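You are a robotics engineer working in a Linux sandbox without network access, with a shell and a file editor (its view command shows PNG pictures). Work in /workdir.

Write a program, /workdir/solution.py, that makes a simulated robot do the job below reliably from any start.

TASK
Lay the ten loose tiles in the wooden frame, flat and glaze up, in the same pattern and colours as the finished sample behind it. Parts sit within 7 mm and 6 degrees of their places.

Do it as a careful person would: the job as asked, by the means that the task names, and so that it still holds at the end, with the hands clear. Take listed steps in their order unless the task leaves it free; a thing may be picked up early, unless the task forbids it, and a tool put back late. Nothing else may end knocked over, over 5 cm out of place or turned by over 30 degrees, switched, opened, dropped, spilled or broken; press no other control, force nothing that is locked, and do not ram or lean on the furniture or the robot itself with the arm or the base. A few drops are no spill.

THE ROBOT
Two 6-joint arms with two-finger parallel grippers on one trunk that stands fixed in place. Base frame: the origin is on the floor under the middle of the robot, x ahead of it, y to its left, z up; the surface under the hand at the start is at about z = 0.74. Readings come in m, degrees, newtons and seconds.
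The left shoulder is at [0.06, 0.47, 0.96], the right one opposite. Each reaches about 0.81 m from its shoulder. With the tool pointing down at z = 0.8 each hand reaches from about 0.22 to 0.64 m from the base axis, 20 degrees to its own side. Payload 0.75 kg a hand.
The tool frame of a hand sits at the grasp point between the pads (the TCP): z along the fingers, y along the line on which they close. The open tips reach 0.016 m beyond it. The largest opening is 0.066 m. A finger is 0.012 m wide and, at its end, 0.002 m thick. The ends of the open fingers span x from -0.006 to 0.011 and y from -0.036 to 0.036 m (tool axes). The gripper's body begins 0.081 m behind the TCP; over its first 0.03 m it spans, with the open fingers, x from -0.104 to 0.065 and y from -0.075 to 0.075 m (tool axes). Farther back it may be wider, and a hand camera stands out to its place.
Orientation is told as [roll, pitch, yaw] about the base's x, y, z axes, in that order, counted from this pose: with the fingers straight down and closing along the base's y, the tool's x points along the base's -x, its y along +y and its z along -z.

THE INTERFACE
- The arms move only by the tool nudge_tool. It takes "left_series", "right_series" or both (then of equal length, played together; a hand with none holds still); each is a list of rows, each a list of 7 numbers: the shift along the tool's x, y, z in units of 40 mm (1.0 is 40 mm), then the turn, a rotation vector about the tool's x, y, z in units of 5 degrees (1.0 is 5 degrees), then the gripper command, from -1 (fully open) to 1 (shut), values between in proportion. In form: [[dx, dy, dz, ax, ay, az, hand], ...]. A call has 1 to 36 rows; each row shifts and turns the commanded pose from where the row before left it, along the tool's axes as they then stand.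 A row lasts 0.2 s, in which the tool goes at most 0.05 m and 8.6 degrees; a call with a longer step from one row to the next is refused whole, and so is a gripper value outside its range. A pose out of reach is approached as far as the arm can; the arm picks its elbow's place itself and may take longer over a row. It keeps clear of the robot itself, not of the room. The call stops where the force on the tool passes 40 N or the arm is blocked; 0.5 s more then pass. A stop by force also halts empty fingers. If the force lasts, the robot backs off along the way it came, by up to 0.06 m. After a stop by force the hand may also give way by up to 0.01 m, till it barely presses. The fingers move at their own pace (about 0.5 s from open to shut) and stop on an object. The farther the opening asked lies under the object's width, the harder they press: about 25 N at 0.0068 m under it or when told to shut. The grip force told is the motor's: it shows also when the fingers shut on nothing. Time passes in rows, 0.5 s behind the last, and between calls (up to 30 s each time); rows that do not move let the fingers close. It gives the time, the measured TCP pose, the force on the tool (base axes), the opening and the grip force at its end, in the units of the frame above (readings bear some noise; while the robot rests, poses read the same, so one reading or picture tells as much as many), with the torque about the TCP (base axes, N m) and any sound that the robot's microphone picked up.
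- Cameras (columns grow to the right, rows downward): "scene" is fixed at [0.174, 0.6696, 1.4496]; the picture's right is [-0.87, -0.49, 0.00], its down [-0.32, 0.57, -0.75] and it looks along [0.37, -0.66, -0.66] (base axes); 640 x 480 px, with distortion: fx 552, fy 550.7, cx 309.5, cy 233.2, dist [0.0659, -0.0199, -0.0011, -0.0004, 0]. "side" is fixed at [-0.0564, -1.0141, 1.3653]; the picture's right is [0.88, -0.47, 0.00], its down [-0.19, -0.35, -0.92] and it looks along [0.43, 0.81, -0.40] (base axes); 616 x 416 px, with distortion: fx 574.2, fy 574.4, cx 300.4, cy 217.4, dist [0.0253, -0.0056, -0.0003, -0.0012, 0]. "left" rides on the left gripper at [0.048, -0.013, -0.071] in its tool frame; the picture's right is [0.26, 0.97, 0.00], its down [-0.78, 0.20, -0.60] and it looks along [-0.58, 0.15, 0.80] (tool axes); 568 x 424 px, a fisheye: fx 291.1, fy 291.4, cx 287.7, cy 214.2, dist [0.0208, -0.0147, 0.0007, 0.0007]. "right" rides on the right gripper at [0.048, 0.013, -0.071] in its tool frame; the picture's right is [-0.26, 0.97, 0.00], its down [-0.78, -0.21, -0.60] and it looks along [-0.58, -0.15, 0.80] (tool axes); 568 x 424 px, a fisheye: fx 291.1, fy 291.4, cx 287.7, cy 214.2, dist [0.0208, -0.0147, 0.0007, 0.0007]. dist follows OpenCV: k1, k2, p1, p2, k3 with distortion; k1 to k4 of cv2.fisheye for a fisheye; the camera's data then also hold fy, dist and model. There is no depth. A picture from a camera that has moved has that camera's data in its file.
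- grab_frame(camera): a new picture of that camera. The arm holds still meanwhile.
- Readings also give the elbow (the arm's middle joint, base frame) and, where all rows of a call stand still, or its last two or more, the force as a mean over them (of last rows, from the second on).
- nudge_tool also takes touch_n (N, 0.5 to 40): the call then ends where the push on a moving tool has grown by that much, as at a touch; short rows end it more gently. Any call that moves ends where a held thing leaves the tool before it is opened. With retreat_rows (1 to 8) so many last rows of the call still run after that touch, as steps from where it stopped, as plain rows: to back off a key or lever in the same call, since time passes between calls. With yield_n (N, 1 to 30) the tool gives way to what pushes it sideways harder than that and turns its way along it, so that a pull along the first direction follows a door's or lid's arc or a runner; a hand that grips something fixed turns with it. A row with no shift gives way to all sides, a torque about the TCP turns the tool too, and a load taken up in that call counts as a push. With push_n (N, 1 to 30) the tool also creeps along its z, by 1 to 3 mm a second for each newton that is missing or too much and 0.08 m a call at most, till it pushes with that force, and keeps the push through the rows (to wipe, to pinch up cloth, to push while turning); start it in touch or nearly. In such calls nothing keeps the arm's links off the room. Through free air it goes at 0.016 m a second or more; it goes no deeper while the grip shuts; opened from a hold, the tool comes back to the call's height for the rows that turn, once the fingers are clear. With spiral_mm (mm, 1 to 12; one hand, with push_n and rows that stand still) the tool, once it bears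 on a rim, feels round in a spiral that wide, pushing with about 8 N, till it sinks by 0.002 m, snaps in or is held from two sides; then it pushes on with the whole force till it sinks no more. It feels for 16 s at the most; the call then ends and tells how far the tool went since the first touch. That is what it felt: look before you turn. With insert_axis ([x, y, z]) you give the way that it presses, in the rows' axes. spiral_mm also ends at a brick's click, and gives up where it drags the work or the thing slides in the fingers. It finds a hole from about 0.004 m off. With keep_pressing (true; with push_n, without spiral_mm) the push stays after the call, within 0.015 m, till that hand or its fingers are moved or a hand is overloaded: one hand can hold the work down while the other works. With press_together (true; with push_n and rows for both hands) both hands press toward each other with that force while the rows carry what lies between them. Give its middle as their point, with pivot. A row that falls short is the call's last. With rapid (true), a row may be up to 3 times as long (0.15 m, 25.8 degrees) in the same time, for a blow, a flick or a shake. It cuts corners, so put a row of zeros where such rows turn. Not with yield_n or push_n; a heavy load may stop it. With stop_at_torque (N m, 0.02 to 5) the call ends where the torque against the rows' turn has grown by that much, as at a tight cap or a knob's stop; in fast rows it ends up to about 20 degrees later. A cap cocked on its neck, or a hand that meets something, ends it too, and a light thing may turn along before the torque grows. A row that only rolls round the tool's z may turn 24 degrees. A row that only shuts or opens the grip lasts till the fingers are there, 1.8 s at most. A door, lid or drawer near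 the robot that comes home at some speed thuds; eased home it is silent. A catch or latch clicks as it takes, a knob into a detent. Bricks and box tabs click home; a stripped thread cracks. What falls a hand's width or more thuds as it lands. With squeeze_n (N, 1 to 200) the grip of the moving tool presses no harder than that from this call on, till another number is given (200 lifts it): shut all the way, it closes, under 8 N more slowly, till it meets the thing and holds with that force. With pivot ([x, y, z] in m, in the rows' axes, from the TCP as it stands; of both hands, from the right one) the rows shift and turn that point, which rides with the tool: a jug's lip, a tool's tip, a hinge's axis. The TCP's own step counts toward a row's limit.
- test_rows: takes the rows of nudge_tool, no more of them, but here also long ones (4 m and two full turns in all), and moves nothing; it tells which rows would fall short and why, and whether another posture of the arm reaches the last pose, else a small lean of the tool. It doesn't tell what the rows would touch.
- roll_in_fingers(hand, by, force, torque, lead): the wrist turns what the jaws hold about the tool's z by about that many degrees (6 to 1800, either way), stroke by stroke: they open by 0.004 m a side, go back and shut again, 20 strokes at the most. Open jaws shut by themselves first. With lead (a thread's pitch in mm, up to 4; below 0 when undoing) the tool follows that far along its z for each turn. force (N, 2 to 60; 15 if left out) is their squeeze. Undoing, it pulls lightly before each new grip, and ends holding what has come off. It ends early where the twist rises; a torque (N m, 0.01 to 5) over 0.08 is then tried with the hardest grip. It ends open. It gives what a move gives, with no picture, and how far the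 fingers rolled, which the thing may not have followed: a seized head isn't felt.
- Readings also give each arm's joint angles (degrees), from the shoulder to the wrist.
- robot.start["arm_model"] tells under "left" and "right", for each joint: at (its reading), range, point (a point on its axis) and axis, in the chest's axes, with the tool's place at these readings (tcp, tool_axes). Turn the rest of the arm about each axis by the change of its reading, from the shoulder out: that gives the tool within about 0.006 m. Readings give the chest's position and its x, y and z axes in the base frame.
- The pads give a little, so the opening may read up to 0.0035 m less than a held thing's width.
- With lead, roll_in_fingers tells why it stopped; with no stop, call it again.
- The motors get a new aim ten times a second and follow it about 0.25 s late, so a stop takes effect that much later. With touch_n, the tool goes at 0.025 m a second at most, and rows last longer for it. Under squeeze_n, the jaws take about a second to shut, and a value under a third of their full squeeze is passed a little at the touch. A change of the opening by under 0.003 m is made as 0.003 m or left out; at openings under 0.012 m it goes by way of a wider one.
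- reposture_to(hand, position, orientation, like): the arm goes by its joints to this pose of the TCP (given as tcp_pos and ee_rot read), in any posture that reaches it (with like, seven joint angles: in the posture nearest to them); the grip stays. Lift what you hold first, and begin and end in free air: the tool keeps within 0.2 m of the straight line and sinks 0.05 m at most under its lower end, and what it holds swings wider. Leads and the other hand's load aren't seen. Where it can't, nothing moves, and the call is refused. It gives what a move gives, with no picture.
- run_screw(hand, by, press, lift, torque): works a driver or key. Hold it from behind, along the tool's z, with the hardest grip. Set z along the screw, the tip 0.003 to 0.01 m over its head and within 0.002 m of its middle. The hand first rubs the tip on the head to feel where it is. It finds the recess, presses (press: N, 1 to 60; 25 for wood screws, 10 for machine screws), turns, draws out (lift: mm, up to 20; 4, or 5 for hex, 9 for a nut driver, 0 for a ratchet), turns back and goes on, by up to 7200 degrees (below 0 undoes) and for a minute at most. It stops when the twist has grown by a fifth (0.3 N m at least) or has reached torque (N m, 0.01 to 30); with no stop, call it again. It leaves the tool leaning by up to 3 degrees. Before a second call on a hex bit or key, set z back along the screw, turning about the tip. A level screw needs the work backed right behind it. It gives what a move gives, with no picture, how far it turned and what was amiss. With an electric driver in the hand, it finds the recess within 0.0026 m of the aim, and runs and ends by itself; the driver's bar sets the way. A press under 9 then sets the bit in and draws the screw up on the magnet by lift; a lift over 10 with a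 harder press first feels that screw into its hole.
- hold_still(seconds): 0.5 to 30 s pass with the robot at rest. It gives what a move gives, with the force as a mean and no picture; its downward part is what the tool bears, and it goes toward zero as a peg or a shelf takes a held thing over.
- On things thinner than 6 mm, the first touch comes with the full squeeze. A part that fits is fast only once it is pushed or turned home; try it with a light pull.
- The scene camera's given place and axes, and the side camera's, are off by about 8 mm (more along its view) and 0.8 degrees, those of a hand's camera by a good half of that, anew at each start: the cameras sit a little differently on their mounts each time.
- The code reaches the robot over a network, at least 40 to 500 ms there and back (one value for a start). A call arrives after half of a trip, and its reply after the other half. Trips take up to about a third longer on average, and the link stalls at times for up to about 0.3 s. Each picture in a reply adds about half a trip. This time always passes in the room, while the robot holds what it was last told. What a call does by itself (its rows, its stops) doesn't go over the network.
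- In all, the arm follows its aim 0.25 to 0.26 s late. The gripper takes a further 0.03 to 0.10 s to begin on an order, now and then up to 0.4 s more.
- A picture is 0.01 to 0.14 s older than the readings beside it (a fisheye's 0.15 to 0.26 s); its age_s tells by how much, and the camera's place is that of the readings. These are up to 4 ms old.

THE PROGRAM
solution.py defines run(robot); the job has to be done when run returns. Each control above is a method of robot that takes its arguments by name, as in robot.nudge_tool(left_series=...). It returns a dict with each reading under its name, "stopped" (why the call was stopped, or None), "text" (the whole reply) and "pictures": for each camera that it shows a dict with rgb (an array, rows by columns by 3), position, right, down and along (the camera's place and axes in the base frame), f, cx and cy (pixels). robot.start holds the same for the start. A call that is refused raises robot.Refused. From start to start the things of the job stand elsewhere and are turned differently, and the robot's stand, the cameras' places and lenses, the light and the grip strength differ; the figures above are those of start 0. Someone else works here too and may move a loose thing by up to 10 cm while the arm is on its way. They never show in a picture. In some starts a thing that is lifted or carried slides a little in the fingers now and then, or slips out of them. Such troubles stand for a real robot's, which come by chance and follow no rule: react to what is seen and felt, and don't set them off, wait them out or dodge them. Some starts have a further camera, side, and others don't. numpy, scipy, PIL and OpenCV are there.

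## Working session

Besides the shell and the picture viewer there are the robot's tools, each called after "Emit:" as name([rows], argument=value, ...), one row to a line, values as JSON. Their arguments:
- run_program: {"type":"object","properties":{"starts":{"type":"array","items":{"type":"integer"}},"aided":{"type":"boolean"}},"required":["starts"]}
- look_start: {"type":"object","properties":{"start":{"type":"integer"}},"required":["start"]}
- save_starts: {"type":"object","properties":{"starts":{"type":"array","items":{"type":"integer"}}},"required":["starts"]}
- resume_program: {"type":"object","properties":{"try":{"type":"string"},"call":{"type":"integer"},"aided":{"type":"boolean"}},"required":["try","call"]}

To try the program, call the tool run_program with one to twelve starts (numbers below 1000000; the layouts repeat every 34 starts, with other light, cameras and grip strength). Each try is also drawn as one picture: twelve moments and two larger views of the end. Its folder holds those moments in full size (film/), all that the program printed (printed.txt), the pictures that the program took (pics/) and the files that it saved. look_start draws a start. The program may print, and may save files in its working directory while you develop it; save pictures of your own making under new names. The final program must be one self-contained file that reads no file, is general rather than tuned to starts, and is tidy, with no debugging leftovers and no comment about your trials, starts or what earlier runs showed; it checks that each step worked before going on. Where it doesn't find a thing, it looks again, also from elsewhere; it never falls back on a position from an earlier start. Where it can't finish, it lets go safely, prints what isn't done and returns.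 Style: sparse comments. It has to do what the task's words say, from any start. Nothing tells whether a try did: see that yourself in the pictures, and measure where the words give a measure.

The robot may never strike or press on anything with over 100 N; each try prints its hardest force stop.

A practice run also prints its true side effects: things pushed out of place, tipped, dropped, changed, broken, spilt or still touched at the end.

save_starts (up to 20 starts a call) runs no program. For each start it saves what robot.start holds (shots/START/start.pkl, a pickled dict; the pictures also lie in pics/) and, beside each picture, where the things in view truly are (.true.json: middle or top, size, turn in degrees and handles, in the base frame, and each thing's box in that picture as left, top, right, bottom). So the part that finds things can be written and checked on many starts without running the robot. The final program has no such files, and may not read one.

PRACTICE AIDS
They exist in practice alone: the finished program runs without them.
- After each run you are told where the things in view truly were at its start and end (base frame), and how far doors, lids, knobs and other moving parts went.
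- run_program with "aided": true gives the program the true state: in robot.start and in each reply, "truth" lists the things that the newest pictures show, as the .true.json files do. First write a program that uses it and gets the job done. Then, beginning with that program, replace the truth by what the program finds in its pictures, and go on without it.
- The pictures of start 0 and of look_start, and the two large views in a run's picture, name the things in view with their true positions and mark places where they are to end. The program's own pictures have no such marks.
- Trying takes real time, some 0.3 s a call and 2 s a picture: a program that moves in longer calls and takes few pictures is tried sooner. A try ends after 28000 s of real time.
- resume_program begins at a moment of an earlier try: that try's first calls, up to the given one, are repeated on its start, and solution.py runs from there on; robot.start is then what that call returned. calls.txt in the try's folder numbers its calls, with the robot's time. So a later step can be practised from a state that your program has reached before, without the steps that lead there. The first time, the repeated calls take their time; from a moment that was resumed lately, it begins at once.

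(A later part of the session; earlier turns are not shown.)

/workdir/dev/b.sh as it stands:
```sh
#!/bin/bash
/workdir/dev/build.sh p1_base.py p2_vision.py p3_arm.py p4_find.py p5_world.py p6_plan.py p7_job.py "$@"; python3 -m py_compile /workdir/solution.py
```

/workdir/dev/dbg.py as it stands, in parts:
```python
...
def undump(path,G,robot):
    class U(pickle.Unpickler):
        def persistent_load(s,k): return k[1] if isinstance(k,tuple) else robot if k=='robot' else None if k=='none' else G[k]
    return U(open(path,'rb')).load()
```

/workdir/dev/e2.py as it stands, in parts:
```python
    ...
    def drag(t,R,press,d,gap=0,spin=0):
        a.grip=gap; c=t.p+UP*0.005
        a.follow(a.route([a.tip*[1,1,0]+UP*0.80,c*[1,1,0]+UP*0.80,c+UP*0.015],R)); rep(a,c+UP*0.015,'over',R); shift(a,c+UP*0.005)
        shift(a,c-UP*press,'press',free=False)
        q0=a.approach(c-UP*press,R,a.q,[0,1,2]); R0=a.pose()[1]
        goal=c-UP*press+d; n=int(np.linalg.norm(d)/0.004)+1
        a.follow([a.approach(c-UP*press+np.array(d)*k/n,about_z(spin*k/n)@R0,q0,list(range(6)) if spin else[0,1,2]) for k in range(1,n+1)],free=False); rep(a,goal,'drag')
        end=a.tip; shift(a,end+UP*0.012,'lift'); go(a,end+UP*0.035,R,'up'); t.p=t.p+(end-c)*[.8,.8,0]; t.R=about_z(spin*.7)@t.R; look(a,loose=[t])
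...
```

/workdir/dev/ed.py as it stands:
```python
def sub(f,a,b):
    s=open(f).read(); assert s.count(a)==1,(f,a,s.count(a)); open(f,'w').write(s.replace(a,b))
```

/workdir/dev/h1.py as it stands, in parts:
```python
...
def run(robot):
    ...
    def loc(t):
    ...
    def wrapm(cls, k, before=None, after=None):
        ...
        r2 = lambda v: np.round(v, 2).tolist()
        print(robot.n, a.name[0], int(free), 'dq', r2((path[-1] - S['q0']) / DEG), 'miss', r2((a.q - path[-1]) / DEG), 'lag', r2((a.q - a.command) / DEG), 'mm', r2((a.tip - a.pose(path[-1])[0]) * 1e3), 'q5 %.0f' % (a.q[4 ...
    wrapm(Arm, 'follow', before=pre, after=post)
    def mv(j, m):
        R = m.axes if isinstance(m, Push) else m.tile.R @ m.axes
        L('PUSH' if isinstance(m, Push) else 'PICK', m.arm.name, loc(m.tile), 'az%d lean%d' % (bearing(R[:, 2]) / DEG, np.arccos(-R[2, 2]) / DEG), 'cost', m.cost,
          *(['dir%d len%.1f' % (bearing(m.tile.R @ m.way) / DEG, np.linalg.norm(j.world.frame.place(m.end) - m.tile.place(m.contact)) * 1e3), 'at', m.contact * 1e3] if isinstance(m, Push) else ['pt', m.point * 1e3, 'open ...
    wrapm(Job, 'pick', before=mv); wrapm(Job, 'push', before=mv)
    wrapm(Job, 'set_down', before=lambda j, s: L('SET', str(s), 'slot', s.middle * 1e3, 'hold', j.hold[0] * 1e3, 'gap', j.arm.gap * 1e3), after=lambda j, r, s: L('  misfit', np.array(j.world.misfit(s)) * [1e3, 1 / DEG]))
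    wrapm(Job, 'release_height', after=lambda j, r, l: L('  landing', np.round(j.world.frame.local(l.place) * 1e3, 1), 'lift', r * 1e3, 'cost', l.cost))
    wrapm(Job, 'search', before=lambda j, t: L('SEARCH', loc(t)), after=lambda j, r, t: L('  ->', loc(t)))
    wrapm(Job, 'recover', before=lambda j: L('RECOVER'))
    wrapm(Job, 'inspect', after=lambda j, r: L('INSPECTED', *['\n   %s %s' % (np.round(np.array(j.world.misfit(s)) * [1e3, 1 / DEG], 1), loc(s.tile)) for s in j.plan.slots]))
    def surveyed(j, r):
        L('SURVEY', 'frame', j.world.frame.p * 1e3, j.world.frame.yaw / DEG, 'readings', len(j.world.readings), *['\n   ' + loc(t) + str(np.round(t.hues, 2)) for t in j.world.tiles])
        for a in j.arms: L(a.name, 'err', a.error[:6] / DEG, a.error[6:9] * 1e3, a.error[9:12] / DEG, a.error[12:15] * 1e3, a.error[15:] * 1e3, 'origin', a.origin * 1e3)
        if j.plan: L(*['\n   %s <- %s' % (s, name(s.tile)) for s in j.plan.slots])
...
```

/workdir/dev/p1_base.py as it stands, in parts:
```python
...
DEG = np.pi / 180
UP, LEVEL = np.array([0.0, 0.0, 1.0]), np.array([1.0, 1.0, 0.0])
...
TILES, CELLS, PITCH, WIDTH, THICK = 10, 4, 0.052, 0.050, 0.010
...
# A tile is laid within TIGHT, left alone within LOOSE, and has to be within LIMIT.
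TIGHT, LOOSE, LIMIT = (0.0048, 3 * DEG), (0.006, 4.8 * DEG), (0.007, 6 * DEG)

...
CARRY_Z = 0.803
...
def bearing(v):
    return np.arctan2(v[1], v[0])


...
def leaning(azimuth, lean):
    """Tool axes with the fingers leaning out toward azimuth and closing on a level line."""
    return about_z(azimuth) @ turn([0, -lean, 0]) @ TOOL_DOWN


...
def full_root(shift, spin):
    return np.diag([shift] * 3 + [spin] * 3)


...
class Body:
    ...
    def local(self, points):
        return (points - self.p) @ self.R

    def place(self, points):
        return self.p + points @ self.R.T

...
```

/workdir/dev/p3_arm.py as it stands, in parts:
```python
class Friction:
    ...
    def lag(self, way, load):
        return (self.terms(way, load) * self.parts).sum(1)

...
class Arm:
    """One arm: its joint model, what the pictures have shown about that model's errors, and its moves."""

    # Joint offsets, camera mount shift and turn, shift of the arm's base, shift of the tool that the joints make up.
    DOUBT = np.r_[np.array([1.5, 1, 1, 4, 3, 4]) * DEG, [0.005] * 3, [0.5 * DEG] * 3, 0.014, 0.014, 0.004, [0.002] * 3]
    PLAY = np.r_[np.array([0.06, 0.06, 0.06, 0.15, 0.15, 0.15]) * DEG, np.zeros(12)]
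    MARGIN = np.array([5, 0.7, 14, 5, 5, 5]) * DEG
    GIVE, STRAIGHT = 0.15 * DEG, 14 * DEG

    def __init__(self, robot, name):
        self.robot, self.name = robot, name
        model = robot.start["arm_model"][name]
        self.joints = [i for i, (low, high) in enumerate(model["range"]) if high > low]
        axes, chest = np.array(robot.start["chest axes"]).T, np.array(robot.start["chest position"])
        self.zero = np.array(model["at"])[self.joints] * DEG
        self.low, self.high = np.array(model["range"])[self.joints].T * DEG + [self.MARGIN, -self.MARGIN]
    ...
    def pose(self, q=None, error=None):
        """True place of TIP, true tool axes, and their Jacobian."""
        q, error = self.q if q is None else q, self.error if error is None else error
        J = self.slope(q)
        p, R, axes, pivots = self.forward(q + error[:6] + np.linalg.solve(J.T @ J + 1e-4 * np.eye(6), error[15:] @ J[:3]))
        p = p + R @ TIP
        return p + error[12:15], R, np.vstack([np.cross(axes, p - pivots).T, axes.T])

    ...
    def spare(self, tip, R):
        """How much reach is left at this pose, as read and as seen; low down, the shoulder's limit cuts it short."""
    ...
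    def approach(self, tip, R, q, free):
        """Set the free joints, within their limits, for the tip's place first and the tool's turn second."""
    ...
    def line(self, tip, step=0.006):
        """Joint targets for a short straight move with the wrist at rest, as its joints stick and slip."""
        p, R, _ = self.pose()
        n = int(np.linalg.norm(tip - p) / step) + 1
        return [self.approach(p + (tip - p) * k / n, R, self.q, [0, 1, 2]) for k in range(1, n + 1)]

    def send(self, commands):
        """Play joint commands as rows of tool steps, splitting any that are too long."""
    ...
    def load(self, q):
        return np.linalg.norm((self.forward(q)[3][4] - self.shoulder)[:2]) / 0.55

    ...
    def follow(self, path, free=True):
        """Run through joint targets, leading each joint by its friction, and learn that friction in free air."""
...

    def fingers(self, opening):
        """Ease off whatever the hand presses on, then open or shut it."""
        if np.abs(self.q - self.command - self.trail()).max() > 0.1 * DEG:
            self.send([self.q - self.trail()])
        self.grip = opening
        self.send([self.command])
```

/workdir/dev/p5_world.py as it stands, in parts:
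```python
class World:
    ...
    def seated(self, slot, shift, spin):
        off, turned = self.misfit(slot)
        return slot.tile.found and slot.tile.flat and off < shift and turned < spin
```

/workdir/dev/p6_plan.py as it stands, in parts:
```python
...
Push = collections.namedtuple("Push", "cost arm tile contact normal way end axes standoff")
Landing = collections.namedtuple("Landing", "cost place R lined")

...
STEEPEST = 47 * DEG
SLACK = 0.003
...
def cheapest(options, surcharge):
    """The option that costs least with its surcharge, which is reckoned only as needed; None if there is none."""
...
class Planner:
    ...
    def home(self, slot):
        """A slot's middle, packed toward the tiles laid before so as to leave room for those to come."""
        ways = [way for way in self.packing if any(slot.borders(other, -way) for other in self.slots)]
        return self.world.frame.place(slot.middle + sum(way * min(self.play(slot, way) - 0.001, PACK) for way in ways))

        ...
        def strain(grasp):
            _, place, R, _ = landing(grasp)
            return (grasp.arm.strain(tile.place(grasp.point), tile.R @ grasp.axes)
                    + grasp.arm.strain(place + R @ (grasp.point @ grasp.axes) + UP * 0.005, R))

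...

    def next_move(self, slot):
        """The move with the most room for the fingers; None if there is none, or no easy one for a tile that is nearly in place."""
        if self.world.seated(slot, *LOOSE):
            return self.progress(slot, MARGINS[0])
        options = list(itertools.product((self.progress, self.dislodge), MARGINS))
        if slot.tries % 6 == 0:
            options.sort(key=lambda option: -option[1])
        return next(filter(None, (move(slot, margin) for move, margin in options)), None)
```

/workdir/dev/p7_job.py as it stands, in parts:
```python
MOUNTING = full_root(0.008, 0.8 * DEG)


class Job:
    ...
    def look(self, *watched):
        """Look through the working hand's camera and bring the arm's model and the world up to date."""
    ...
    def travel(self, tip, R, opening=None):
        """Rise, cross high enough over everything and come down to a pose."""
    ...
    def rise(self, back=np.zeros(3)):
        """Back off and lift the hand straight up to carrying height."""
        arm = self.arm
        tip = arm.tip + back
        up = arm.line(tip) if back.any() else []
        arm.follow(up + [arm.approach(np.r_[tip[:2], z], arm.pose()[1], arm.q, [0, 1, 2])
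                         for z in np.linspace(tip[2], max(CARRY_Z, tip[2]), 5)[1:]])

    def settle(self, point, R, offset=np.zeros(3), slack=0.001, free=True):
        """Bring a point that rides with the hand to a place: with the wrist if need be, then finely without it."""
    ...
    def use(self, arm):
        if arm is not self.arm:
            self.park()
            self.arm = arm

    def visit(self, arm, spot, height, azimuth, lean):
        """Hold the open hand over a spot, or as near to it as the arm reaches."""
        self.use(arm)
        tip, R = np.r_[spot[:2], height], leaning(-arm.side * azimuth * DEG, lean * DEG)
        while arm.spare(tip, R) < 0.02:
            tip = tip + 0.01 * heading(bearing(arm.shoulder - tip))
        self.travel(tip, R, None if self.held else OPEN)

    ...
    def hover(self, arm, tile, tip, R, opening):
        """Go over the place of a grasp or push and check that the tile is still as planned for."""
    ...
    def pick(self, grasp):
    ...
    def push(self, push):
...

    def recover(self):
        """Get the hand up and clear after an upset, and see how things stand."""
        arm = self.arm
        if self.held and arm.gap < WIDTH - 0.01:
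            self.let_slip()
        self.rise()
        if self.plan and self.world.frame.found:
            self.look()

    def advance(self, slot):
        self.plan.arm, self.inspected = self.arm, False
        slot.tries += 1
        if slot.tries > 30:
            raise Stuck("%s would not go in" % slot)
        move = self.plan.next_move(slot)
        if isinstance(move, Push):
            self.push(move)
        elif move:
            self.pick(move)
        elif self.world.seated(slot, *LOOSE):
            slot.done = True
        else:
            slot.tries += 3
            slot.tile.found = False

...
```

```bash
cd /workdir/dev; mkdir -p old/v30; cp p?_*.py old/v30/; cat > tmp_e.py <<'EOF'
from ed import sub
sub('p6_plan.py', '''Landing = collections''', '''Drag = collections.namedtuple("Drag", "cost arm tile end axes")
Landing = collections''')
sub('p6_plan.py', '''    def next_move(self, slot):''', '''    def drag(self, slot):
        """A pull with the fingertips on the top of a slot's tile, to its home; None if out of reach."""
        tile, end = slot.tile, self.world.frame.local(self.home(slot))
        tops = np.array([tile.p, self.home(slot)]) + UP * THICK / 2
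        options = [Drag(lean + 0.1 * (arm is not self.arm), arm, tile, end, leaning(bearing(tile.p - arm.shoulder), lean))
                   for arm, lean in itertools.product(self.arms, np.linspace(5 * DEG, STEEPEST, 7))]
        return cheapest([drag for drag in options if drag.arm.spare(tops, drag.axes).min() > 3 * SLACK],
                        lambda drag: drag.arm.strain(tops[0], drag.axes))

    def next_move(self, slot):''')
sub('p7_job.py', '''    def recover(self):''', '''    def drag(self, drag):
        arm, tile = drag.arm, drag.tile
        self.hover(arm, tile, tile.p + UP * THICK / 2, drag.axes, 0)
        self.settle(tile.p + UP * (THICK / 2 + 0.003), drag.axes, slack=0.0015)
        self.stirred = [tile]
        arm.follow(arm.line(arm.tip * LEVEL + UP * (tile.p[2] + THICK / 2 - PRESS)), False)
        shift = (self.world.frame.place(drag.end) - tile.p) * LEVEL
        start, R = arm.tip * LEVEL + UP * (tile.p[2] + THICK / 2 - PRESS), arm.pose()[1]
        arm.follow([arm.approach(start + shift * s, R, arm.q, [0, 1, 2]) for s in (0, 0.33, 0.67, 1)], False)
        tile.p = tile.p + (arm.tip - start) * LEVEL / 2
        self.rise()
        self.look(tile)

    def recover(self):''')
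sub('p7_job.py', '''MOUNTING = full_root(0.008, 0.8 * DEG)
''', '''MOUNTING = full_root(0.008, 0.8 * DEG)
PRESS = 0.003
''')
EOF
python3 tmp_e.py
cat > o_drag.py <<'EOF'
_insp = Job.inspect
def _truth(j):
    return np.array([[*x['centre'][:2], x['yaw']] for x in sorted(j.robot.truth, key=lambda x: x.get('id', 0)) if x['name'] in ('oblong tile', 'square tile', 'wooden frame')])
def inspect(j):
    _insp(j)
    if getattr(j, 'tested', 0): return
    j.tested = 1; L = j.robot.log; w = j.world
    def near(t):
        c = [x for x in j.robot.truth if x['name'] == ('oblong tile' if t.cells == 2 else 'square tile')]
        F = [x for x in j.robot.truth if x['name'] == 'wooden frame']
        j.F = F[0] if F else j.F
        x = min(c, key=lambda x: np.linalg.norm(np.array(x['centre']) - j.F['centre'] - w.frame.local(t.p))[None][:2].sum())
        return np.r_[np.array(x['centre'][:2]) * 1e3, x['yaw'], np.array(j.F['centre'][:2]) * 1e3]
    j.visit(j.arm, w.frame.p + [-0.04, 0.05 * j.arm.side, 0], 0.87, 45, 25); j.look()
    for rnd in range(2):
      for slot in j.plan.slots[::-1][:5 + 2 * (rnd == 0)]:
        t = slot.tile
        off = w.frame.local(t.p) - slot.middle
        end = slot.middle + (np.array([-0.001, -0.001, 0]) if rnd == 0 else np.array([0.003, 0.002, 0]))
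        j.plan.arm = j.arm
        d = j.plan.drag(slot)
        if d is None: L('DRAGTEST none', str(slot)); continue
        d = d._replace(end=end)
        try:
            a = near(t); want = (end - w.frame.local(t.p))[:2] * 1e3
            j.drag(d); b = near(t)
            L('DRAGTEST', str(slot), d.arm.name, 'lean %d' % (np.arccos(-d.axes[2, 2]) / DEG), 'want', np.round(want, 1), 'got', np.round(b - a, 1))
        except Upset as e:
            L('DRAGTEST upset', e); j.recover()
    j.inspected = False
Job.inspect = inspect
EOF
./b.sh h1.py o_drag.py; cat dbg.py | head -50
```

```text
import numpy as np, cv2, pickle
class Rec:
    """logs calls"""
    def __init__(s,robot): s._r=robot; s.start=robot.start; s.Refused=robot.Refused; s.truth=robot.start.get('truth'); s.f=open('log.txt','w'); s.n=0; s.clock=0; s.g=open('replies.txt','w')
    def __getattr__(s,k):
        if k.startswith('__'): raise AttributeError(k)
        fn=getattr(s._r,k)
        def call(**a):
            r=s.last=fn(**a); s.n+=1
            print('#%d'%s.n,k,{x:(len(y) if 'series' in x else y) for x,y in a.items()},'' if k=='grab_frame' else r.get('text','').replace('\n',' | '),file=s.g,flush=True)
            if r.get('truth'): s.truth=r['truth']
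            if r.get('clock'): s.clock=r['clock']
            if r.get('stopped'): s.log('STOP',r['stopped'])
            for l in r.get('text','').split('\n'):
                if 'sound' in l.lower() or 'heard' in l.lower(): s.log('SOUND',l)
            return r
        return call
    def __getstate__(s): return {}
    def log(s,*a):
        print('[%d %.0fs]'%(s.n,s.clock),*[np.round(x.astype(float),1 if np.abs(x).max()>30 else 2).tolist() if isinstance(x,np.ndarray) else (round(float(x),2) if isinstance(x,(float,np.floating)) else x) for x in a],file=s.f,flush=True)
def overlay(view,e,name,k=1):
    im=cv2.resize(view.rgb.astype(np.uint8),None,fx=k,fy=k,interpolation=cv2.INTER_CUBIC)
    if e is not None and e.count:
        for p,f in zip(e.px,e.fit):
            cv2.circle(im,tuple(int(round(v*8)) for v in((p+.5)*k-.5)),10,(0,255,0) if f>0.3 else(255,0,0),-1,cv2.LINE_AA,3)
    if name: cv2.imwrite(name,im[:,:,::-1],[cv2.IMWRITE_JPEG_QUALITY,85])
    return im

def dump(obj,path,G):
    class P(pickle.Pickler):
        def persistent_id(s,o):
            if isinstance(o,type) and o.__name__ in('Job','World','Planner','Arm','Friction','Body','Tile','Frame','Slot','View'): return o.__name__
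            if isinstance(o,Rec): return 'robot'
            if isinstance(o,G['View']): return 'none'
            if isinstance(o,dict) and 'pictures' in o and o['pictures']: return ('state',{k:v for k,v in o.items() if k!='pictures'})
    with open(path,'wb') as f: P(f).dump(obj)
def undump(path,G,robot):
    class U(pickle.Unpickler):
        def persistent_load(s,k): return k[1] if isinstance(k,tuple) else robot if k=='robot' else None if k=='none' else G[k]
    return U(open(path,'rb')).load()
```

Emit:
run_program(starts=[34025,204,209], aided=true)

```text
start 34025: the program ran to its end; ended at 1066 s after 703 calls; force stops 0; side effects: none; picture: runs/033_start34025/film.png
truly, at the start (base frame, m): oblong tile middle [0.515, 0.245, 0.757], turned -87.0 degrees; square tile middle [0.55, 0.36, 0.757], turned -85.0 degrees; oblong tile middle [0.583, -0.192, 0.757], turned -90.0 degrees; oblong tile middle [0.685, 0.245, 0.757], turned -93.0 degrees; oblong tile middle [0.685, -0.225, 0.757], turned -88.0 degrees; oblong tile middle [0.515, -0.225, 0.757], turned -86.0 degrees; oblong tile middle [0.6, 0.245, 0.757], turned -91.0 degrees; square tile middle [0.645, 0.36, 0.757], turned -94.0 degrees; square tile middle [0.645, -0.34, 0.757], turned -87.0 degrees; square tile middle [0.54, -0.327, 0.757], turned 161.0 degrees; wooden frame middle [0.595, 0.01, 0.761], turned -90.0 degrees; tile kit board middle [0.605, 0.01, 0.746], turned -90.0 degrees; tile backer board middle [0.0, -0.95, 0.83], turned 90.0 degrees
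truly, at the end (base frame, m): oblong tile middle [0.521, 0.062, 0.769], turned -90.0 degrees; square tile middle [0.519, -0.014, 0.769], turned -90.0 degrees; oblong tile middle [0.648, 0.037, 0.769], turned 1.0 degrees; oblong tile middle [0.598, 0.089, 0.769], turned 0.0 degrees; oblong tile middle [0.624, -0.04, 0.769], turned -90.0 degrees; oblong tile middle [0.548, -0.065, 0.769], turned 0.0 degrees; oblong tile middle [0.573, 0.012, 0.769], turned -89.0 degrees; square tile middle [0.674, 0.089, 0.769], turned -90.0 degrees; square tile middle [0.674, -0.013, 0.769], turned -90.0 degrees; square tile middle [0.674, -0.065, 0.769], turned -180.0 degrees
All tiles are laid.
calls 703 clock 1065.6

start 204: the program ran to its end; ended at 745 s after 509 calls; force stops 0; side effects: none; picture: runs/033_start204/film.png
truly, at the start (base frame, m): oblong tile middle [0.465, 0.245, 0.757], turned -87.0 degrees; square tile middle [0.5, 0.36, 0.757], turned -85.0 degrees; oblong tile middle [0.55, -0.225, 0.757], turned -92.0 degrees; oblong tile middle [0.635, 0.245, 0.757], turned -93.0 degrees; oblong tile middle [0.635, -0.225, 0.757], turned -88.0 degrees; oblong tile middle [0.465, -0.225, 0.757], turned -86.0 degrees; oblong tile middle [0.563, 0.227, 0.757], turned -85.0 degrees; square tile middle [0.61, 0.362, 0.757], turned 53.0 degrees; square tile middle [0.595, -0.34, 0.757], turned -87.0 degrees; square tile middle [0.495, -0.317, 0.757], turned 95.0 degrees; wooden frame middle [0.545, 0.01, 0.761], turned -90.0 degrees; tile kit board middle [0.555, 0.01, 0.746], turned -90.0 degrees
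truly, at the end (base frame, m): oblong tile middle [0.471, 0.063, 0.769], turned -90.0 degrees; square tile middle [0.469, -0.013, 0.769], turned -90.0 degrees; oblong tile middle [0.598, 0.038, 0.769], turned 1.0 degrees; oblong tile middle [0.547, 0.089, 0.769], turned 0.0 degrees; oblong tile middle [0.574, -0.041, 0.769], turned -90.0 degrees; oblong tile middle [0.497, -0.064, 0.769], turned 0.0 degrees; oblong tile middle [0.523, 0.012, 0.769], turned -89.0 degrees; square tile middle [0.624, 0.089, 0.769], turned 91.0 degrees; square tile middle [0.624, -0.013, 0.769], turned -90.0 degrees; square tile middle [0.624, -0.068, 0.769], turned 90.0 degrees
All tiles are laid.
calls 509 clock 744.8

start 209: the program ran to its end; ended at 791 s after 510 calls; force stops 0; side effects: none; picture: runs/033_start209/film.png
truly, at the start (base frame, m): oblong tile middle [0.465, 0.195, 0.757], turned -87.0 degrees; square tile middle [0.5, 0.31, 0.757], turned -85.0 degrees; oblong tile middle [0.55, -0.275, 0.757], turned -92.0 degrees; oblong tile middle [0.635, 0.195, 0.757], turned -93.0 degrees; oblong tile middle [0.635, -0.275, 0.757], turned -88.0 degrees; oblong tile middle [0.462, -0.294, 0.757], turned -69.0 degrees; oblong tile middle [0.55, 0.195, 0.757], turned -91.0 degrees; square tile middle [0.577, 0.307, 0.757], turned 33.0 degrees; square tile middle [0.585, -0.385, 0.757], turned 144.0 degrees; square tile middle [0.5, -0.39, 0.757], turned -96.0 degrees; wooden frame middle [0.545, -0.04, 0.761], turned -90.0 degrees; tile kit board middle [0.555, -0.04, 0.746], turned -90.0 degrees
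truly, at the end (base frame, m): oblong tile middle [0.472, 0.012, 0.769], turned -90.0 degrees; square tile middle [0.472, -0.064, 0.769], turned -90.0 degrees; oblong tile middle [0.598, -0.017, 0.769], turned 180.0 degrees; oblong tile middle [0.548, 0.036, 0.769], turned 0.0 degrees; oblong tile middle [0.574, -0.093, 0.769], turned -90.0 degrees; oblong tile middle [0.498, -0.115, 0.769], turned 0.0 degrees; oblong tile middle [0.523, -0.039, 0.769], turned -90.0 degrees; square tile middle [0.624, 0.038, 0.769], turned 0.0 degrees; square tile middle [0.624, -0.069, 0.769], turned 180.0 degrees; square tile middle [0.624, -0.119, 0.769], turned -90.0 degrees
All tiles are laid.
calls 510 clock 790.5
```

```bash
cd /workdir; for d in runs/033_*; do echo $d; grep -h "DRAGTEST\|Traceback\|STOP" $d/log.txt | cut -c1-170; done
```

```text
runs/033_start204
[405 572s] DRAGTEST the white tile at row 3, column 4 right lean 4 want [-1.1, -2.4] got [1.0, 1.0, 0.0, 0.0, 0.0]
[414 583s] DRAGTEST the blue tile at row 4, column 3 right lean 11 want [-0.2, -3.1] got [-1.0, -1.0, 0.0, 0.0, 0.0]
[423 601s] DRAGTEST the green tile at row 4, column 1 left lean 4 want [-1.0, -1.7] got [2.0, -2.0, 0.0, 0.0, 0.0]
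[432 612s] DRAGTEST the green tile at row 3, column 2 left lean 18 want [-2.4, -3.0] got [1.0, -1.0, 0.0, 0.0, 0.0]
[442 633s] DRAGTEST the green tile at row 2, column 3 right lean 25 want [-2.1, -0.4] got [0.0, 0.0, 0.0, 0.0, 0.0]
[450 643s] DRAGTEST the yellow tile at row 1, column 4 right lean 32 want [-1.3, -0.1] got [0.0, 0.0, 0.0, 0.0, 0.0]
[459 654s] DRAGTEST the blue tile at row 1, column 3 right lean 47 want [-1.9, -4.4] got [0.0, 0.0, 0.0, 0.0, 0.0]
[468 666s] DRAGTEST the white tile at row 3, column 4 right lean 4 want [1.6, 0.3] got [2.0, 1.0, 0.0, 0.0, 0.0]
[477 676s] DRAGTEST the blue tile at row 4, column 3 right lean 11 want [4.0, 1.2] got [2.0, 1.0, 0.0, 0.0, 0.0]
[486 695s] DRAGTEST the green tile at row 4, column 1 left lean 4 want [3.6, 1.9] got [1.0, 0.0, 0.0, 0.0, 0.0]
[494 705s] DRAGTEST the green tile at row 3, column 2 left lean 18 want [0.3, 0.3] got [0.0, 0.0, 0.0, 0.0, 0.0]
[503 725s] DRAGTEST the green tile at row 2, column 3 right lean 25 want [2.5, 2.9] got [1.0, 2.0, 0.0, 0.0, 0.0]
runs/033_start209
[401 555s] DRAGTEST the green tile at row 4, column 1 left lean 11 want [-0.7, -0.0] got [3.0, -3.0, 0.0, 0.0, 0.0]
[410 574s] DRAGTEST the blue tile at row 4, column 3 right lean 4 want [0.2, 0.3] got [2.0, 2.0, 0.0, 0.0, 0.0]
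[419 594s] DRAGTEST the white tile at row 2, column 1 left lean 18 want [-1.5, -0.1] got [1.0, -1.0, -1.0, 0.0, 0.0]
[428 614s] DRAGTEST the green tile at row 3, column 2 right lean 18 want [-3.0, 0.9] got [-1.0, -1.0, 0.0, 0.0, 0.0]
[437 626s] DRAGTEST the white tile at row 3, column 4 right lean 4 want [-0.1, -0.2] got [2.0, 2.0, 0.0, 0.0, 0.0]
[440 638s] DRAGTEST upset something has moved
[452 662s] DRAGTEST upset something has moved
[462 684s] DRAGTEST the green tile at row 4, column 1 left lean 11 want [0.3, 3.4] got [2.0, -2.0, 0.0, 0.0, 0.0]
[472 706s] DRAGTEST the blue tile at row 4, column 3 right lean 4 want [1.6, 3.0] got [3.0, 4.0, 0.0, 0.0, 0.0]
[481 725s] DRAGTEST the white tile at row 2, column 1 left lean 25 want [0.8, 4.9] got [0.0, -1.0, 0.0, 0.0, 0.0]
[490 745s] DRAGTEST the green tile at row 3, column 2 right lean 18 want [0.3, 3.0] got [1.0, 1.0, 0.0, 0.0, 0.0]
[499 757s] DRAGTEST the white tile at row 3, column 4 right lean 4 want [2.2, 2.0] got [3.0, 3.0, 0.0, 0.0, 0.0]
runs/033_start34025
[616 905s] DRAGTEST the white tile at row 3, column 4 right lean 18 want [0.7, -0.3] got [3.0, 2.0, 0.0, 0.0, 0.0]
[624 915s] DRAGTEST the blue tile at row 4, column 3 right lean 25 want [0.2, -3.1] got [0.0, 0.0, -1.0, 0.0, 0.0]
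[632 934s] DRAGTEST the green tile at row 4, column 1 left lean 11 want [-1.7, -2.5] got [0.0, 0.0, 0.0, 0.0, 0.0]
[641 946s] DRAGTEST the green tile at row 3, column 2 left lean 32 want [-3.0, -3.2] got [-1.0, 1.0, 0.0, 0.0, 0.0]
[650 966s] DRAGTEST the green tile at row 2, column 3 right lean 40 want [-3.2, -1.4] got [-1.0, 0.0, 0.0, 0.0, 0.0]
[650 966s] DRAGTEST none the yellow tile at row 1, column 4
[650 966s] DRAGTEST none the blue tile at row 1, column 3
[659 977s] DRAGTEST the white tile at row 3, column 4 right lean 18 want [1.7, 0.4] got [3.0, 2.0, 0.0, 0.0, 0.0]
[668 988s] DRAGTEST the blue tile at row 4, column 3 right lean 25 want [3.9, -0.3] got [2.0, 0.0, 0.0, 0.0, 0.0]
[678 1010s] DRAGTEST the green tile at row 4, column 1 left lean 11 want [1.7, 2.7] got [2.0, -1.0, 0.0, 1.0, 0.0]
[687 1021s] DRAGTEST the green tile at row 3, column 2 left lean 32 want [1.4, -0.1] got [1.0, -1.0, 0.0, 0.0, 0.0]
[697 1044s] DRAGTEST the green tile at row 2, column 3 right lean 40 want [1.1, 1.9] got [0.0, 1.0, 0.0, 0.0, 0.0]
```

```bash
cd /workdir; awk '$1>=396 && $1<=420' runs/033_start209/moves.txt | cut -c1-230; for d in runs/033_*; do ls $d/s*.pkl | tail -1; done
```

```text
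396 l 1 dq [-0.26, -0.09, 0.46, 0.0, 0.0, 0.0] miss [0.03, -0.44, 0.0, -0.02, -0.19, -0.02] lag [-0.18, 1.29, 0.68, 1.54, -1.27, -2.02] mm [1.22, -1.79, 4.83] q5 59
397 l 1 dq [-0.03, 0.35, 0.2, 0.0, 0.0, 0.0] miss [0.02, -0.02, 0.13, 0.0, 0.09, -0.09] lag [-0.16, -0.77, 0.77, 1.54, -1.18, -2.11] mm [-0.78, 0.56, -0.59] q5 59
398 l 0 dq [-0.0, 0.77, -0.49, 0.0, 0.0, 0.0] miss [-0.01, 0.14, -1.19, -0.12, 0.69, 0.39] lag [-0.17, -0.63, 0.4, 1.42, -0.48, -1.72] mm [2.41, -2.06, 4.79] q5 60
399 l 0 dq [0.04, 0.67, -0.42, 0.0, 0.0, 0.0] miss [-0.09, -0.66, 0.5, 0.18, -0.61, -0.29] lag [-0.44, -1.29, 0.9, 1.6, -1.09, -2.01] mm [1.55, -1.17, 4.66] q5 60
400 l 1 dq [0.0, -3.79, 2.3, 0.0, 0.0, 0.0] miss [-0.01, -0.47, 0.61, 0.04, -0.17, 0.1] lag [-0.45, 1.17, 1.01, 1.65, -1.26, -1.91] mm [-0.72, 0.8, 1.65] q5 59
402 l 1 dq [-40.93, -85.94, 82.21, -0.97, 18.08, 7.93] miss [-4.33, 1.64, 0.91, 1.9, -2.42, -6.22] lag [-4.28, 2.29, 0.74, 2.32, -2.7, -6.07] mm [5.9, 7.2, -9.97] q5 75
403 r 1 dq [40.9, 82.56, -80.06, -0.05, -6.79, -3.15] miss [0.0, -0.42, 1.17, -0.28, -0.82, -0.13] lag [-0.12, -0.28, 1.98, -0.07, -1.12, -0.15] mm [-0.5, -1.84, -1.72] q5 73
405 r 1 dq [-0.24, 2.03, 0.06, 0.51, -1.95, -0.25] miss [-0.08, 0.02, -0.15, -0.19, -0.54, -0.05] lag [-0.04, -0.18, 0.72, -0.3, -0.38, -0.08] mm [3.04, 0.78, 0.63] q5 70
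406 r 1 dq [0.15, 0.28, 0.35, 0.0, 0.0, 0.0] miss [-0.04, 0.22, -0.33, -0.04, 0.01, 0.06] lag [-0.2, 0.04, 0.41, -0.35, -0.37, -0.02] mm [1.08, 0.31, -0.49] q5 70
407 r 0 dq [-0.0, 0.8, -0.5, 0.0, 0.0, 0.0] miss [0.01, -0.45, -0.02, 0.07, 0.19, 0.05] lag [-0.19, -0.41, 1.21, -0.28, -0.18, 0.03] mm [0.42, 0.88, 4.65] q5 70
408 r 0 dq [0.04, 0.7, -0.48, 0.0, 0.0, 0.0] miss [-0.03, -0.36, -0.19, 0.04, 0.02, -0.0] lag [-0.22, -0.77, 1.02, -0.24, -0.16, 0.03] mm [1.7, 1.34, 4.65] q5 70
409 r 1 dq [-0.0, -3.88, 2.29, 0.0, 0.0, 0.0] miss [0.04, 0.02, -0.4, 0.09, 0.0, -0.25] lag [-0.18, 2.07, 0.02, -0.15, -0.16, -0.22] mm [0.98, 1.86, 1.95] q5 70
411 r 1 dq [-40.45, -80.98, 78.31, -0.02, 10.01, 4.25] miss [-0.27, -0.3, 0.43, 0.32, -0.55, -0.33] lag [-0.24, 0.47, 0.57, 0.17, -0.88, -0.36] mm [-0.1, 0.17, -1.21] q5 80
412 l 1 dq [39.04, 90.81, -94.86, -2.32, -15.06, -0.04] miss [-0.3, -0.06, -0.06, 1.45, -0.64, -1.94] lag [-0.47, -0.18, 0.73, 1.91, -0.94, -1.82] mm [1.24, -2.76, 1.8] q5 59
414 l 1 dq [0.21, 1.69, 1.29, -1.39, -2.23, 1.8] miss [-0.18, -0.24, 0.59, 1.9, -1.04, -2.34] lag [-0.55, -0.41, 0.4, 2.43, -0.85, -2.56] mm [-1.24, -3.97, 0.19] q5 56
415 l 1 dq [-0.33, 0.27, 0.18, 0.0, 0.0, 0.0] miss [0.25, -0.02, 0.22, -0.56, -0.22, 0.51] lag [-0.01, -0.38, 0.43, 1.87, -1.08, -2.05] mm [-0.89, -0.69, -0.88] q5 56
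416 l 0 dq [-0.0, 0.73, -0.51, 0.0, 0.0, 0.0] miss [0.0, -0.11, -0.66, 0.02, 0.13, 0.04] lag [-0.01, -0.48, 0.55, 1.9, -0.95, -2.01] mm [2.18, -2.13, 5.12] q5 56
417 l 0 dq [0.08, 0.46, -0.01, 0.0, 0.0, 0.0] miss [-0.1, -0.43, -0.04, 0.14, -0.14, -0.01] lag [-0.44, 1.47, 0.22, 2.04, -1.09, -2.03] mm [2.09, -0.94, 5.34] q5 56
418 l 1 dq [0.0, -3.68, 2.42, 0.0, 0.0, 0.0] miss [-0.0, -0.12, -0.19, 0.08, 0.54, -0.03] lag [-0.45, 1.82, -0.02, 2.11, -0.55, -2.06] mm [-0.67, 0.31, 1.94] q5 56
420 l 1 dq [-34.4, -90.87, 90.76, -1.13, 20.94, 8.09] miss [-3.84, 1.34, 1.04, 1.75, -2.38, -5.75] lag [-3.83, 2.0, 0.92, 2.26, -2.7, -5.66] mm [4.95, 6.18, -9.65] q5 75
runs/033_start204/s366.pkl
runs/033_start209/s352.pkl
runs/033_start34025/s568.pkl
```

```bash
cd /workdir/dev; cp old/v30/p7_job.py p7_job.py; cat > tmp_e.py <<'EOF'
from ed import sub
sub('p7_job.py', '''    def recover(self):''', '''    def drag(self, drag):
        arm, tile = drag.arm, drag.tile
        self.hover(arm, tile, tile.p + UP * THICK / 2, drag.axes, 0)
        self.settle(tile.p + UP * (THICK / 2 + 0.003), drag.axes, slack=0.0015)
        self.stirred, touch = [tile], arm.tip * LEVEL + UP * (tile.p[2] + THICK / 2)
        goal = touch + (self.world.frame.place(drag.end) - tile.p) * LEVEL
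        arm.rub(touch)
        for _ in range(3):
            if np.linalg.norm((goal - arm.tip) * LEVEL) > 0.001:
                arm.rub(arm.tip + (goal - arm.tip) * LEVEL)
        tile.p = tile.p + (arm.tip - touch) * LEVEL
        self.rise()
        self.look(tile)

    def recover(self):''')
sub('p3_arm.py', '''    def fingers(self, opening):''', '''    def rub(self, tip):
        """Slide the fingertips to a place on a level face, bearing on it lightly with shoulder and elbow."""
        q, command = self.line(tip)[-1], self.command.copy()
        self.way = np.where(np.abs(q - self.q) > 0.03 * DEG, np.sign(q - self.q), self.way)
        command[:3] = (q - self.friction.lag(self.way, self.load(q)))[:3] + self.PRESS
        self.send([*np.linspace(self.command, command, 4)[1:], command])

    def fingers(self, opening):''')
sub('p3_arm.py', '''    GIVE, STRAIGHT =''', '''    PRESS = np.array([0, 0.35, 0.2]) * DEG
    GIVE, STRAIGHT =''')
EOF
python3 tmp_e.py
cat > o_res.py <<'EOF'
_run2 = run
def run(robot):
    global RESUME
    def gap(c):
        j = undump('/workdir/runs/%s/s%03d.pkl' % c, globals(), None)[0]
        return abs(max(a.state['clock'] for a in j.arms) - robot.start.get('clock', 0))
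    RESUME = min([('033_start204', 366), ('033_start209', 352), ('033_start34025', 568)], key=gap)
    _run2(robot)
EOF
./b.sh h1.py o_drag.py o_res.py; for s in 204 209 34025; do grep -c . ../runs/033_start$s/calls.txt; done; sed -n '366p' ../runs/033_start204/calls.txt; sed -n '352p' ../runs/033_start209/calls.txt;  sed -n '568p' ../runs/033_start34025/calls.txt
```

```text
509
510
703
366 498.4 s grab_frame
352 477.0 s grab_frame
568 821.7 s grab_frame
```

Emit:
resume_program(try="033_start209", call=352, aided=true)

```text
start 209: the program ran to its end; ended at 814 s after 171 calls; force stops 0; side effects: none; picture: runs/034_start209/film.png
truly, at the start (base frame, m): oblong tile middle [0.465, 0.195, 0.757], turned -87.0 degrees; square tile middle [0.5, 0.31, 0.757], turned -85.0 degrees; oblong tile middle [0.55, -0.275, 0.757], turned -92.0 degrees; oblong tile middle [0.635, 0.195, 0.757], turned -93.0 degrees; oblong tile middle [0.635, -0.275, 0.757], turned -88.0 degrees; oblong tile middle [0.462, -0.294, 0.757], turned -69.0 degrees; oblong tile middle [0.55, 0.195, 0.757], turned -91.0 degrees; square tile middle [0.577, 0.307, 0.757], turned 33.0 degrees; square tile middle [0.585, -0.385, 0.757], turned 144.0 degrees; square tile middle [0.5, -0.39, 0.757], turned -96.0 degrees; wooden frame middle [0.545, -0.04, 0.761], turned -90.0 degrees; tile kit board middle [0.555, -0.04, 0.746], turned -90.0 degrees
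truly, at the end (base frame, m): oblong tile middle [0.47, 0.012, 0.769], turned -90.0 degrees; square tile middle [0.47, -0.064, 0.769], turned -90.0 degrees; oblong tile middle [0.598, -0.017, 0.769], turned 180.0 degrees; oblong tile middle [0.547, 0.037, 0.769], turned 0.0 degrees; oblong tile middle [0.573, -0.093, 0.769], turned -91.0 degrees; oblong tile middle [0.497, -0.116, 0.769], turned 0.0 degrees; oblong tile middle [0.522, -0.04, 0.769], turned -90.0 degrees; square tile middle [0.623, 0.037, 0.769], turned 0.0 degrees; square tile middle [0.624, -0.069, 0.769], turned 179.0 degrees; square tile middle [0.623, -0.119, 0.769], turned -91.0 degrees
All tiles are laid.
calls 523 clock 814.2
```

```bash
cd /workdir; d=$(ls -dt runs/* | head -1); echo $d; grep -h "DRAGTEST\|Traceback\|STOP" $d/log.txt | cut -c1-170
```

```text
runs/034_start209
[398 552s] DRAGTEST the green tile at row 4, column 1 left lean 11 want [-0.6, -0.7] got [1.0, 0.0, 0.0, 0.0, 0.0]
[407 571s] DRAGTEST the blue tile at row 4, column 3 right lean 4 want [0.1, -0.6] got [0.0, 0.0, 0.0, 0.0, 0.0]
[419 595s] DRAGTEST the white tile at row 2, column 1 left lean 25 want [-3.6, -0.2] got [-2.0, 2.0, -1.0, 0.0, 0.0]
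[430 618s] DRAGTEST the green tile at row 3, column 2 right lean 18 want [-3.2, 0.5] got [-2.0, -1.0, 0.0, 0.0, 0.0]
[438 628s] DRAGTEST the white tile at row 3, column 4 right lean 4 want [-0.1, -0.0] got [0.0, 1.0, 0.0, 0.0, 0.0]
[448 650s] DRAGTEST the yellow tile at row 1, column 1 left lean 40 want [-1.9, -1.7] got [0.0, -1.0, -1.0, 0.0, 0.0]
[459 675s] DRAGTEST upset something has moved
[472 702s] DRAGTEST the green tile at row 4, column 1 left lean 11 want [2.9, 2.6] got [1.0, -1.0, 0.0, 0.0, 0.0]
[482 723s] DRAGTEST the blue tile at row 4, column 3 right lean 4 want [4.2, 3.0] got [3.0, 3.0, 0.0, 0.0, 0.0]
[493 746s] DRAGTEST the white tile at row 2, column 1 left lean 18 want [2.5, 2.6] got [1.0, -1.0, 0.0, 0.0, 0.0]
[504 769s] DRAGTEST the green tile at row 3, column 2 right lean 18 want [2.0, 3.6] got [1.0, 2.0, 0.0, 0.0, 0.0]
[512 780s] DRAGTEST the white tile at row 3, column 4 right lean 4 want [3.2, 3.1] got [4.0, 2.0, 0.0, 0.0, 0.0]
```

```bash
cd /workdir/dev; cat > tmp_e.py <<'EOF'
from ed import sub
sub('p7_job.py', '''        self.hover(arm, tile, tile.p + UP * THICK / 2, drag.axes, 0)
        self.settle(tile.p + UP * (THICK / 2 + 0.003), drag.axes, slack=0.0015)
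''', '''        self.use(arm)
        self.travel(tile.p * LEVEL + UP * CARRY_Z, drag.axes, 0)
        self.look()
        self.settle(tile.p + UP * (THICK / 2 + 0.003), drag.axes, slack=0.0015)
''')
sub('p7_job.py', '''        tile.p = tile.p + (arm.tip - touch) * LEVEL
        self.rise()
        self.look(tile)
''', '''        tile.p = tile.p + (arm.tip - touch) * LEVEL / 2
        self.visit(arm, tile.p - [0.03, 0, 0], 0.86, 20, 10)
        self.look(tile)
''')
sub('p7_job.py', '''        if isinstance(move, Push):
            self.push(move)
        elif move:
            self.pick(move)
''', '''        if move:
            {Grasp: self.pick, Push: self.push, Drag: self.drag}[type(move)](move)
''')
sub('p6_plan.py', '''    def drag(self, slot):
        """A pull with the fingertips on the top of a slot's tile, to its home; None if out of reach."""''',
'''    def drag(self, slot, slack):
        """A pull with the fingertips on the top of a slot's tile, to its home; None without that much reach to spare."""''')
sub('p6_plan.py', '''.min() > 3 * SLACK],
''', '''.min() > slack],
''')
sub('p6_plan.py', '''            options.sort(key=lambda option: -option[1])
        return next(''', '''            options.sort(key=lambda option: -option[1])
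        if self.world.seated(slot, 0.009, LOOSE[1]):
            options.insert(1 if slot.tries % 3 else len(options), (self.drag, 3 * SLACK))
        return next(''')
sub('p1_base.py', '(0.006, 4.8 * DEG)', '(0.0055, 4.8 * DEG)')
sub('o_drag.py', '''    for rnd in range(2):
      for slot in j.plan.slots[::-1][:5 + 2 * (rnd == 0)]:''', '''    for rnd in (1, 0):
      for slot in j.plan.slots[::-1][:5][::1 - 2 * rnd]:''')
sub('o_drag.py', '''(np.array([-0.001, -0.001, 0]) if rnd == 0 else np.array([0.003, 0.002, 0]))''', '''(np.array([0, 0, 0]) if rnd == 0 else np.array([0.007, 0.005 * np.sign(j.plan.packing[1, 1]), 0]))''')
sub('o_drag.py', 'j.plan.drag(slot)', 'j.plan.drag(slot, 0.009)')
sub('o_drag.py', '''np.round(b - a, 1))''', '''np.round(b - a, 1), 'off', np.round(off[:2] * 1e3, 1), '->', np.round((w.frame.local(t.p) - slot.middle)[:2] * 1e3, 1))''')
sub('h1.py', '''    wrapm(Job, 'set_down',''', '''    wrapm(Job, 'drag', before=lambda j, m: L('DRAG', m.arm.name, loc(m.tile), 'lean%d' % (np.arccos(-m.axes[2, 2]) / DEG), 'to', m.end * 1e3))
    wrapm(Job, 'set_down',''')
EOF
python3 tmp_e.py; ./b.sh h1.py o_drag.py o_res.py
```

```text
(no output)
```

Emit:
resume_program(try="033_start209", call=352, aided=true)

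```text
start 209: the program ran to its end; ended at 754 s after 151 calls; force stops 0; side effects: none; picture: runs/035_start209/film.png
truly, at the start (base frame, m): oblong tile middle [0.465, 0.195, 0.757], turned -87.0 degrees; square tile middle [0.5, 0.31, 0.757], turned -85.0 degrees; oblong tile middle [0.55, -0.275, 0.757], turned -92.0 degrees; oblong tile middle [0.635, 0.195, 0.757], turned -93.0 degrees; oblong tile middle [0.635, -0.275, 0.757], turned -88.0 degrees; oblong tile middle [0.462, -0.294, 0.757], turned -69.0 degrees; oblong tile middle [0.55, 0.195, 0.757], turned -91.0 degrees; square tile middle [0.577, 0.307, 0.757], turned 33.0 degrees; square tile middle [0.585, -0.385, 0.757], turned 144.0 degrees; square tile middle [0.5, -0.39, 0.757], turned -96.0 degrees; wooden frame middle [0.545, -0.04, 0.761], turned -90.0 degrees; tile kit board middle [0.555, -0.04, 0.746], turned -90.0 degrees
truly, at the end (base frame, m): oblong tile middle [0.471, 0.009, 0.769], turned -90.0 degrees; square tile middle [0.469, -0.066, 0.769], turned -90.0 degrees; oblong tile middle [0.598, -0.018, 0.769], turned 180.0 degrees; oblong tile middle [0.547, 0.035, 0.769], turned 0.0 degrees; oblong tile middle [0.573, -0.093, 0.769], turned -90.0 degrees; oblong tile middle [0.497, -0.118, 0.769], turned 0.0 degrees; oblong tile middle [0.522, -0.042, 0.769], turned -90.0 degrees; square tile middle [0.624, 0.037, 0.769], turned 0.0 degrees; square tile middle [0.624, -0.069, 0.769], turned 179.0 degrees; square tile middle [0.624, -0.119, 0.769], turned -91.0 degrees
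All tiles are laid.
calls 503 clock 754.0
```

Emit:
resume_program(try="033_start34025", call=568, aided=true)

```text
start 34025: the program ran to its end; ended at 1118 s after 153 calls; force stops 0; side effects: none; picture: runs/036_start34025/film.png
truly, at the start (base frame, m): oblong tile middle [0.515, 0.245, 0.757], turned -87.0 degrees; square tile middle [0.55, 0.36, 0.757], turned -85.0 degrees; oblong tile middle [0.583, -0.192, 0.757], turned -90.0 degrees; oblong tile middle [0.685, 0.245, 0.757], turned -93.0 degrees; oblong tile middle [0.685, -0.225, 0.757], turned -88.0 degrees; oblong tile middle [0.515, -0.225, 0.757], turned -86.0 degrees; oblong tile middle [0.6, 0.245, 0.757], turned -91.0 degrees; square tile middle [0.645, 0.36, 0.757], turned -94.0 degrees; square tile middle [0.645, -0.34, 0.757], turned -87.0 degrees; square tile middle [0.54, -0.327, 0.757], turned 161.0 degrees; wooden frame middle [0.595, 0.01, 0.761], turned -90.0 degrees; tile kit board middle [0.605, 0.01, 0.746], turned -90.0 degrees; tile backer board middle [0.0, -0.95, 0.83], turned 90.0 degrees
truly, at the end (base frame, m): oblong tile middle [0.521, 0.063, 0.769], turned -90.0 degrees; square tile middle [0.521, -0.015, 0.769], turned -89.0 degrees; oblong tile middle [0.648, 0.037, 0.769], turned 2.0 degrees; oblong tile middle [0.598, 0.089, 0.769], turned 0.0 degrees; oblong tile middle [0.624, -0.04, 0.769], turned -90.0 degrees; oblong tile middle [0.547, -0.066, 0.769], turned 0.0 degrees; oblong tile middle [0.572, 0.013, 0.769], turned -89.0 degrees; square tile middle [0.674, 0.089, 0.769], turned -90.0 degrees; square tile middle [0.674, -0.013, 0.769], turned -90.0 degrees; square tile middle [0.674, -0.065, 0.769], turned -180.0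 degrees
All tiles are laid.
calls 721 clock 1117.6
```

```bash
cd /workdir; for d in $(ls -dt runs/* | head -2); do echo $d; grep -h "DRAGTEST\|Traceback\|STOP\|UPSET" $d/log.txt | sed 's/DRAGTEST the//; s/ tile at//' | cut -c1-170; done
```

```text
runs/036_start34025
[610 901s]  green row 2, column 3 right lean 40 want [4.6, 4.6] got [0.0, 1.0, 0.0, 0.0, 0.0] off [2.4, 0.4] -> [2.6, 1.7]
[622 926s]  green row 3, column 2 left lean 32 want [5.0, 2.9] got [1.0, 0.0, 0.0, 0.0, 0.0] off [2.0, 2.1] -> [2.9, 2.1]
[633 943s]  green row 4, column 1 left lean 11 want [6.4, 3.9] got [2.0, 0.0, 0.0, 1.0, 0.0] off [0.6, 1.1] -> [3.0, 1.2]
[644 961s]  blue row 4, column 3 left lean 25 want [8.1, 2.0] got [5.0, -2.0, 0.0, 0.0, 0.0] off [-1.1, 3.0] -> [-3.2, 3.0]
[657 986s]  white row 3, column 4 right lean 18 want [7.2, 4.7] got [5.0, 3.0, 0.0, 0.0, 0.0] off [-0.2, 0.3] -> [4.5, 3.0]
[666 1000s]  white row 3, column 4 right lean 18 want [-4.5, -3.0] got [-2.0, -2.0, 0.0, 0.0, 0.0] off [4.5, 3.0] -> [2.5, 1.6]
[677 1016s]  blue row 4, column 3 right lean 25 want [-4.6, 0.2] got [-2.0, -1.0, 1.0, 0.0, 0.0] off [4.6, -0.2] -> [1.8, -0.4]
[689 1042s]  green row 4, column 1 left lean 11 want [-1.9, -0.7] got [0.0, 0.0, 0.0, 0.0, 0.0] off [1.9, 0.7] -> [3.2, 0.8]
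[701 1060s]  green row 3, column 2 left lean 32 want [-3.1, -1.1] got [-1.0, 0.0, -1.0, 0.0, 0.0] off [3.1, 1.1] -> [2.3, 3.1]
[715 1097s]  green row 2, column 3 right lean 47 want [-2.9, -2.2] got [0.0, 0.0, 0.0, 0.0, 0.0] off [2.9, 2.2] -> [2.7, 1.5]
runs/035_start209
[392 540s]  white row 3, column 4 right lean 4 want [8.0, -3.9] got [4.0, 1.0, -1.0, 0.0, 0.0] off [-1.0, -1.1] -> [3.7, 0.4]
[403 556s]  green row 3, column 2 right lean 18 want [5.1, -3.0] got [0.0, -1.0, 0.0, 0.0, 0.0] off [1.9, -2.0] -> [2.6, -2.0]
[416 582s]  white row 2, column 1 left lean 18 want [6.5, -3.4] got [2.0, -2.0, -1.0, 0.0, 0.0] off [0.5, -1.6] -> [2.7, -3.4]
[428 606s]  blue row 4, column 3 right lean 4 want [8.2, -4.5] got [0.0, -1.0, 0.0, 0.0, 0.0] off [-1.2, -0.5] -> [-1.1, -1.9]
[441 632s]  green row 4, column 1 left lean 11 want [7.3, -6.0] got [4.0, -5.0, 0.0, 0.0, 0.0] off [-0.3, 1.0] -> [4.5, -3.8]
[451 646s]  green row 4, column 1 left lean 11 want [-4.5, 3.8] got [-1.0, 1.0, 0.0, 0.0, 0.0] off [4.5, -3.8] -> [3.2, -2.7]
[463 671s]  blue row 4, column 3 right lean 4 want [1.2, 1.9] got [2.0, 2.0, 0.0, 0.0, 0.0] off [-1.2, -1.9] -> [0.8, -0.3]
[476 697s]  white row 2, column 1 left lean 25 want [-2.8, 3.7] got [-1.0, 1.0, 0.0, 0.0, 0.0] off [2.8, -3.7] -> [0.9, -2.1]
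[487 720s]  green row 3, column 2 right lean 18 want [-2.1, 2.4] got [0.0, 1.0, 0.0, 0.0, 0.0] off [2.1, -2.4] -> [2.5, -2.7]
[497 734s]  white row 3, column 4 right lean 4 want [-3.8, 0.4] got [0.0, 0.0, 0.0, 0.0, 0.0] off [3.8, -0.4] -> [3.3, -0.5]
```

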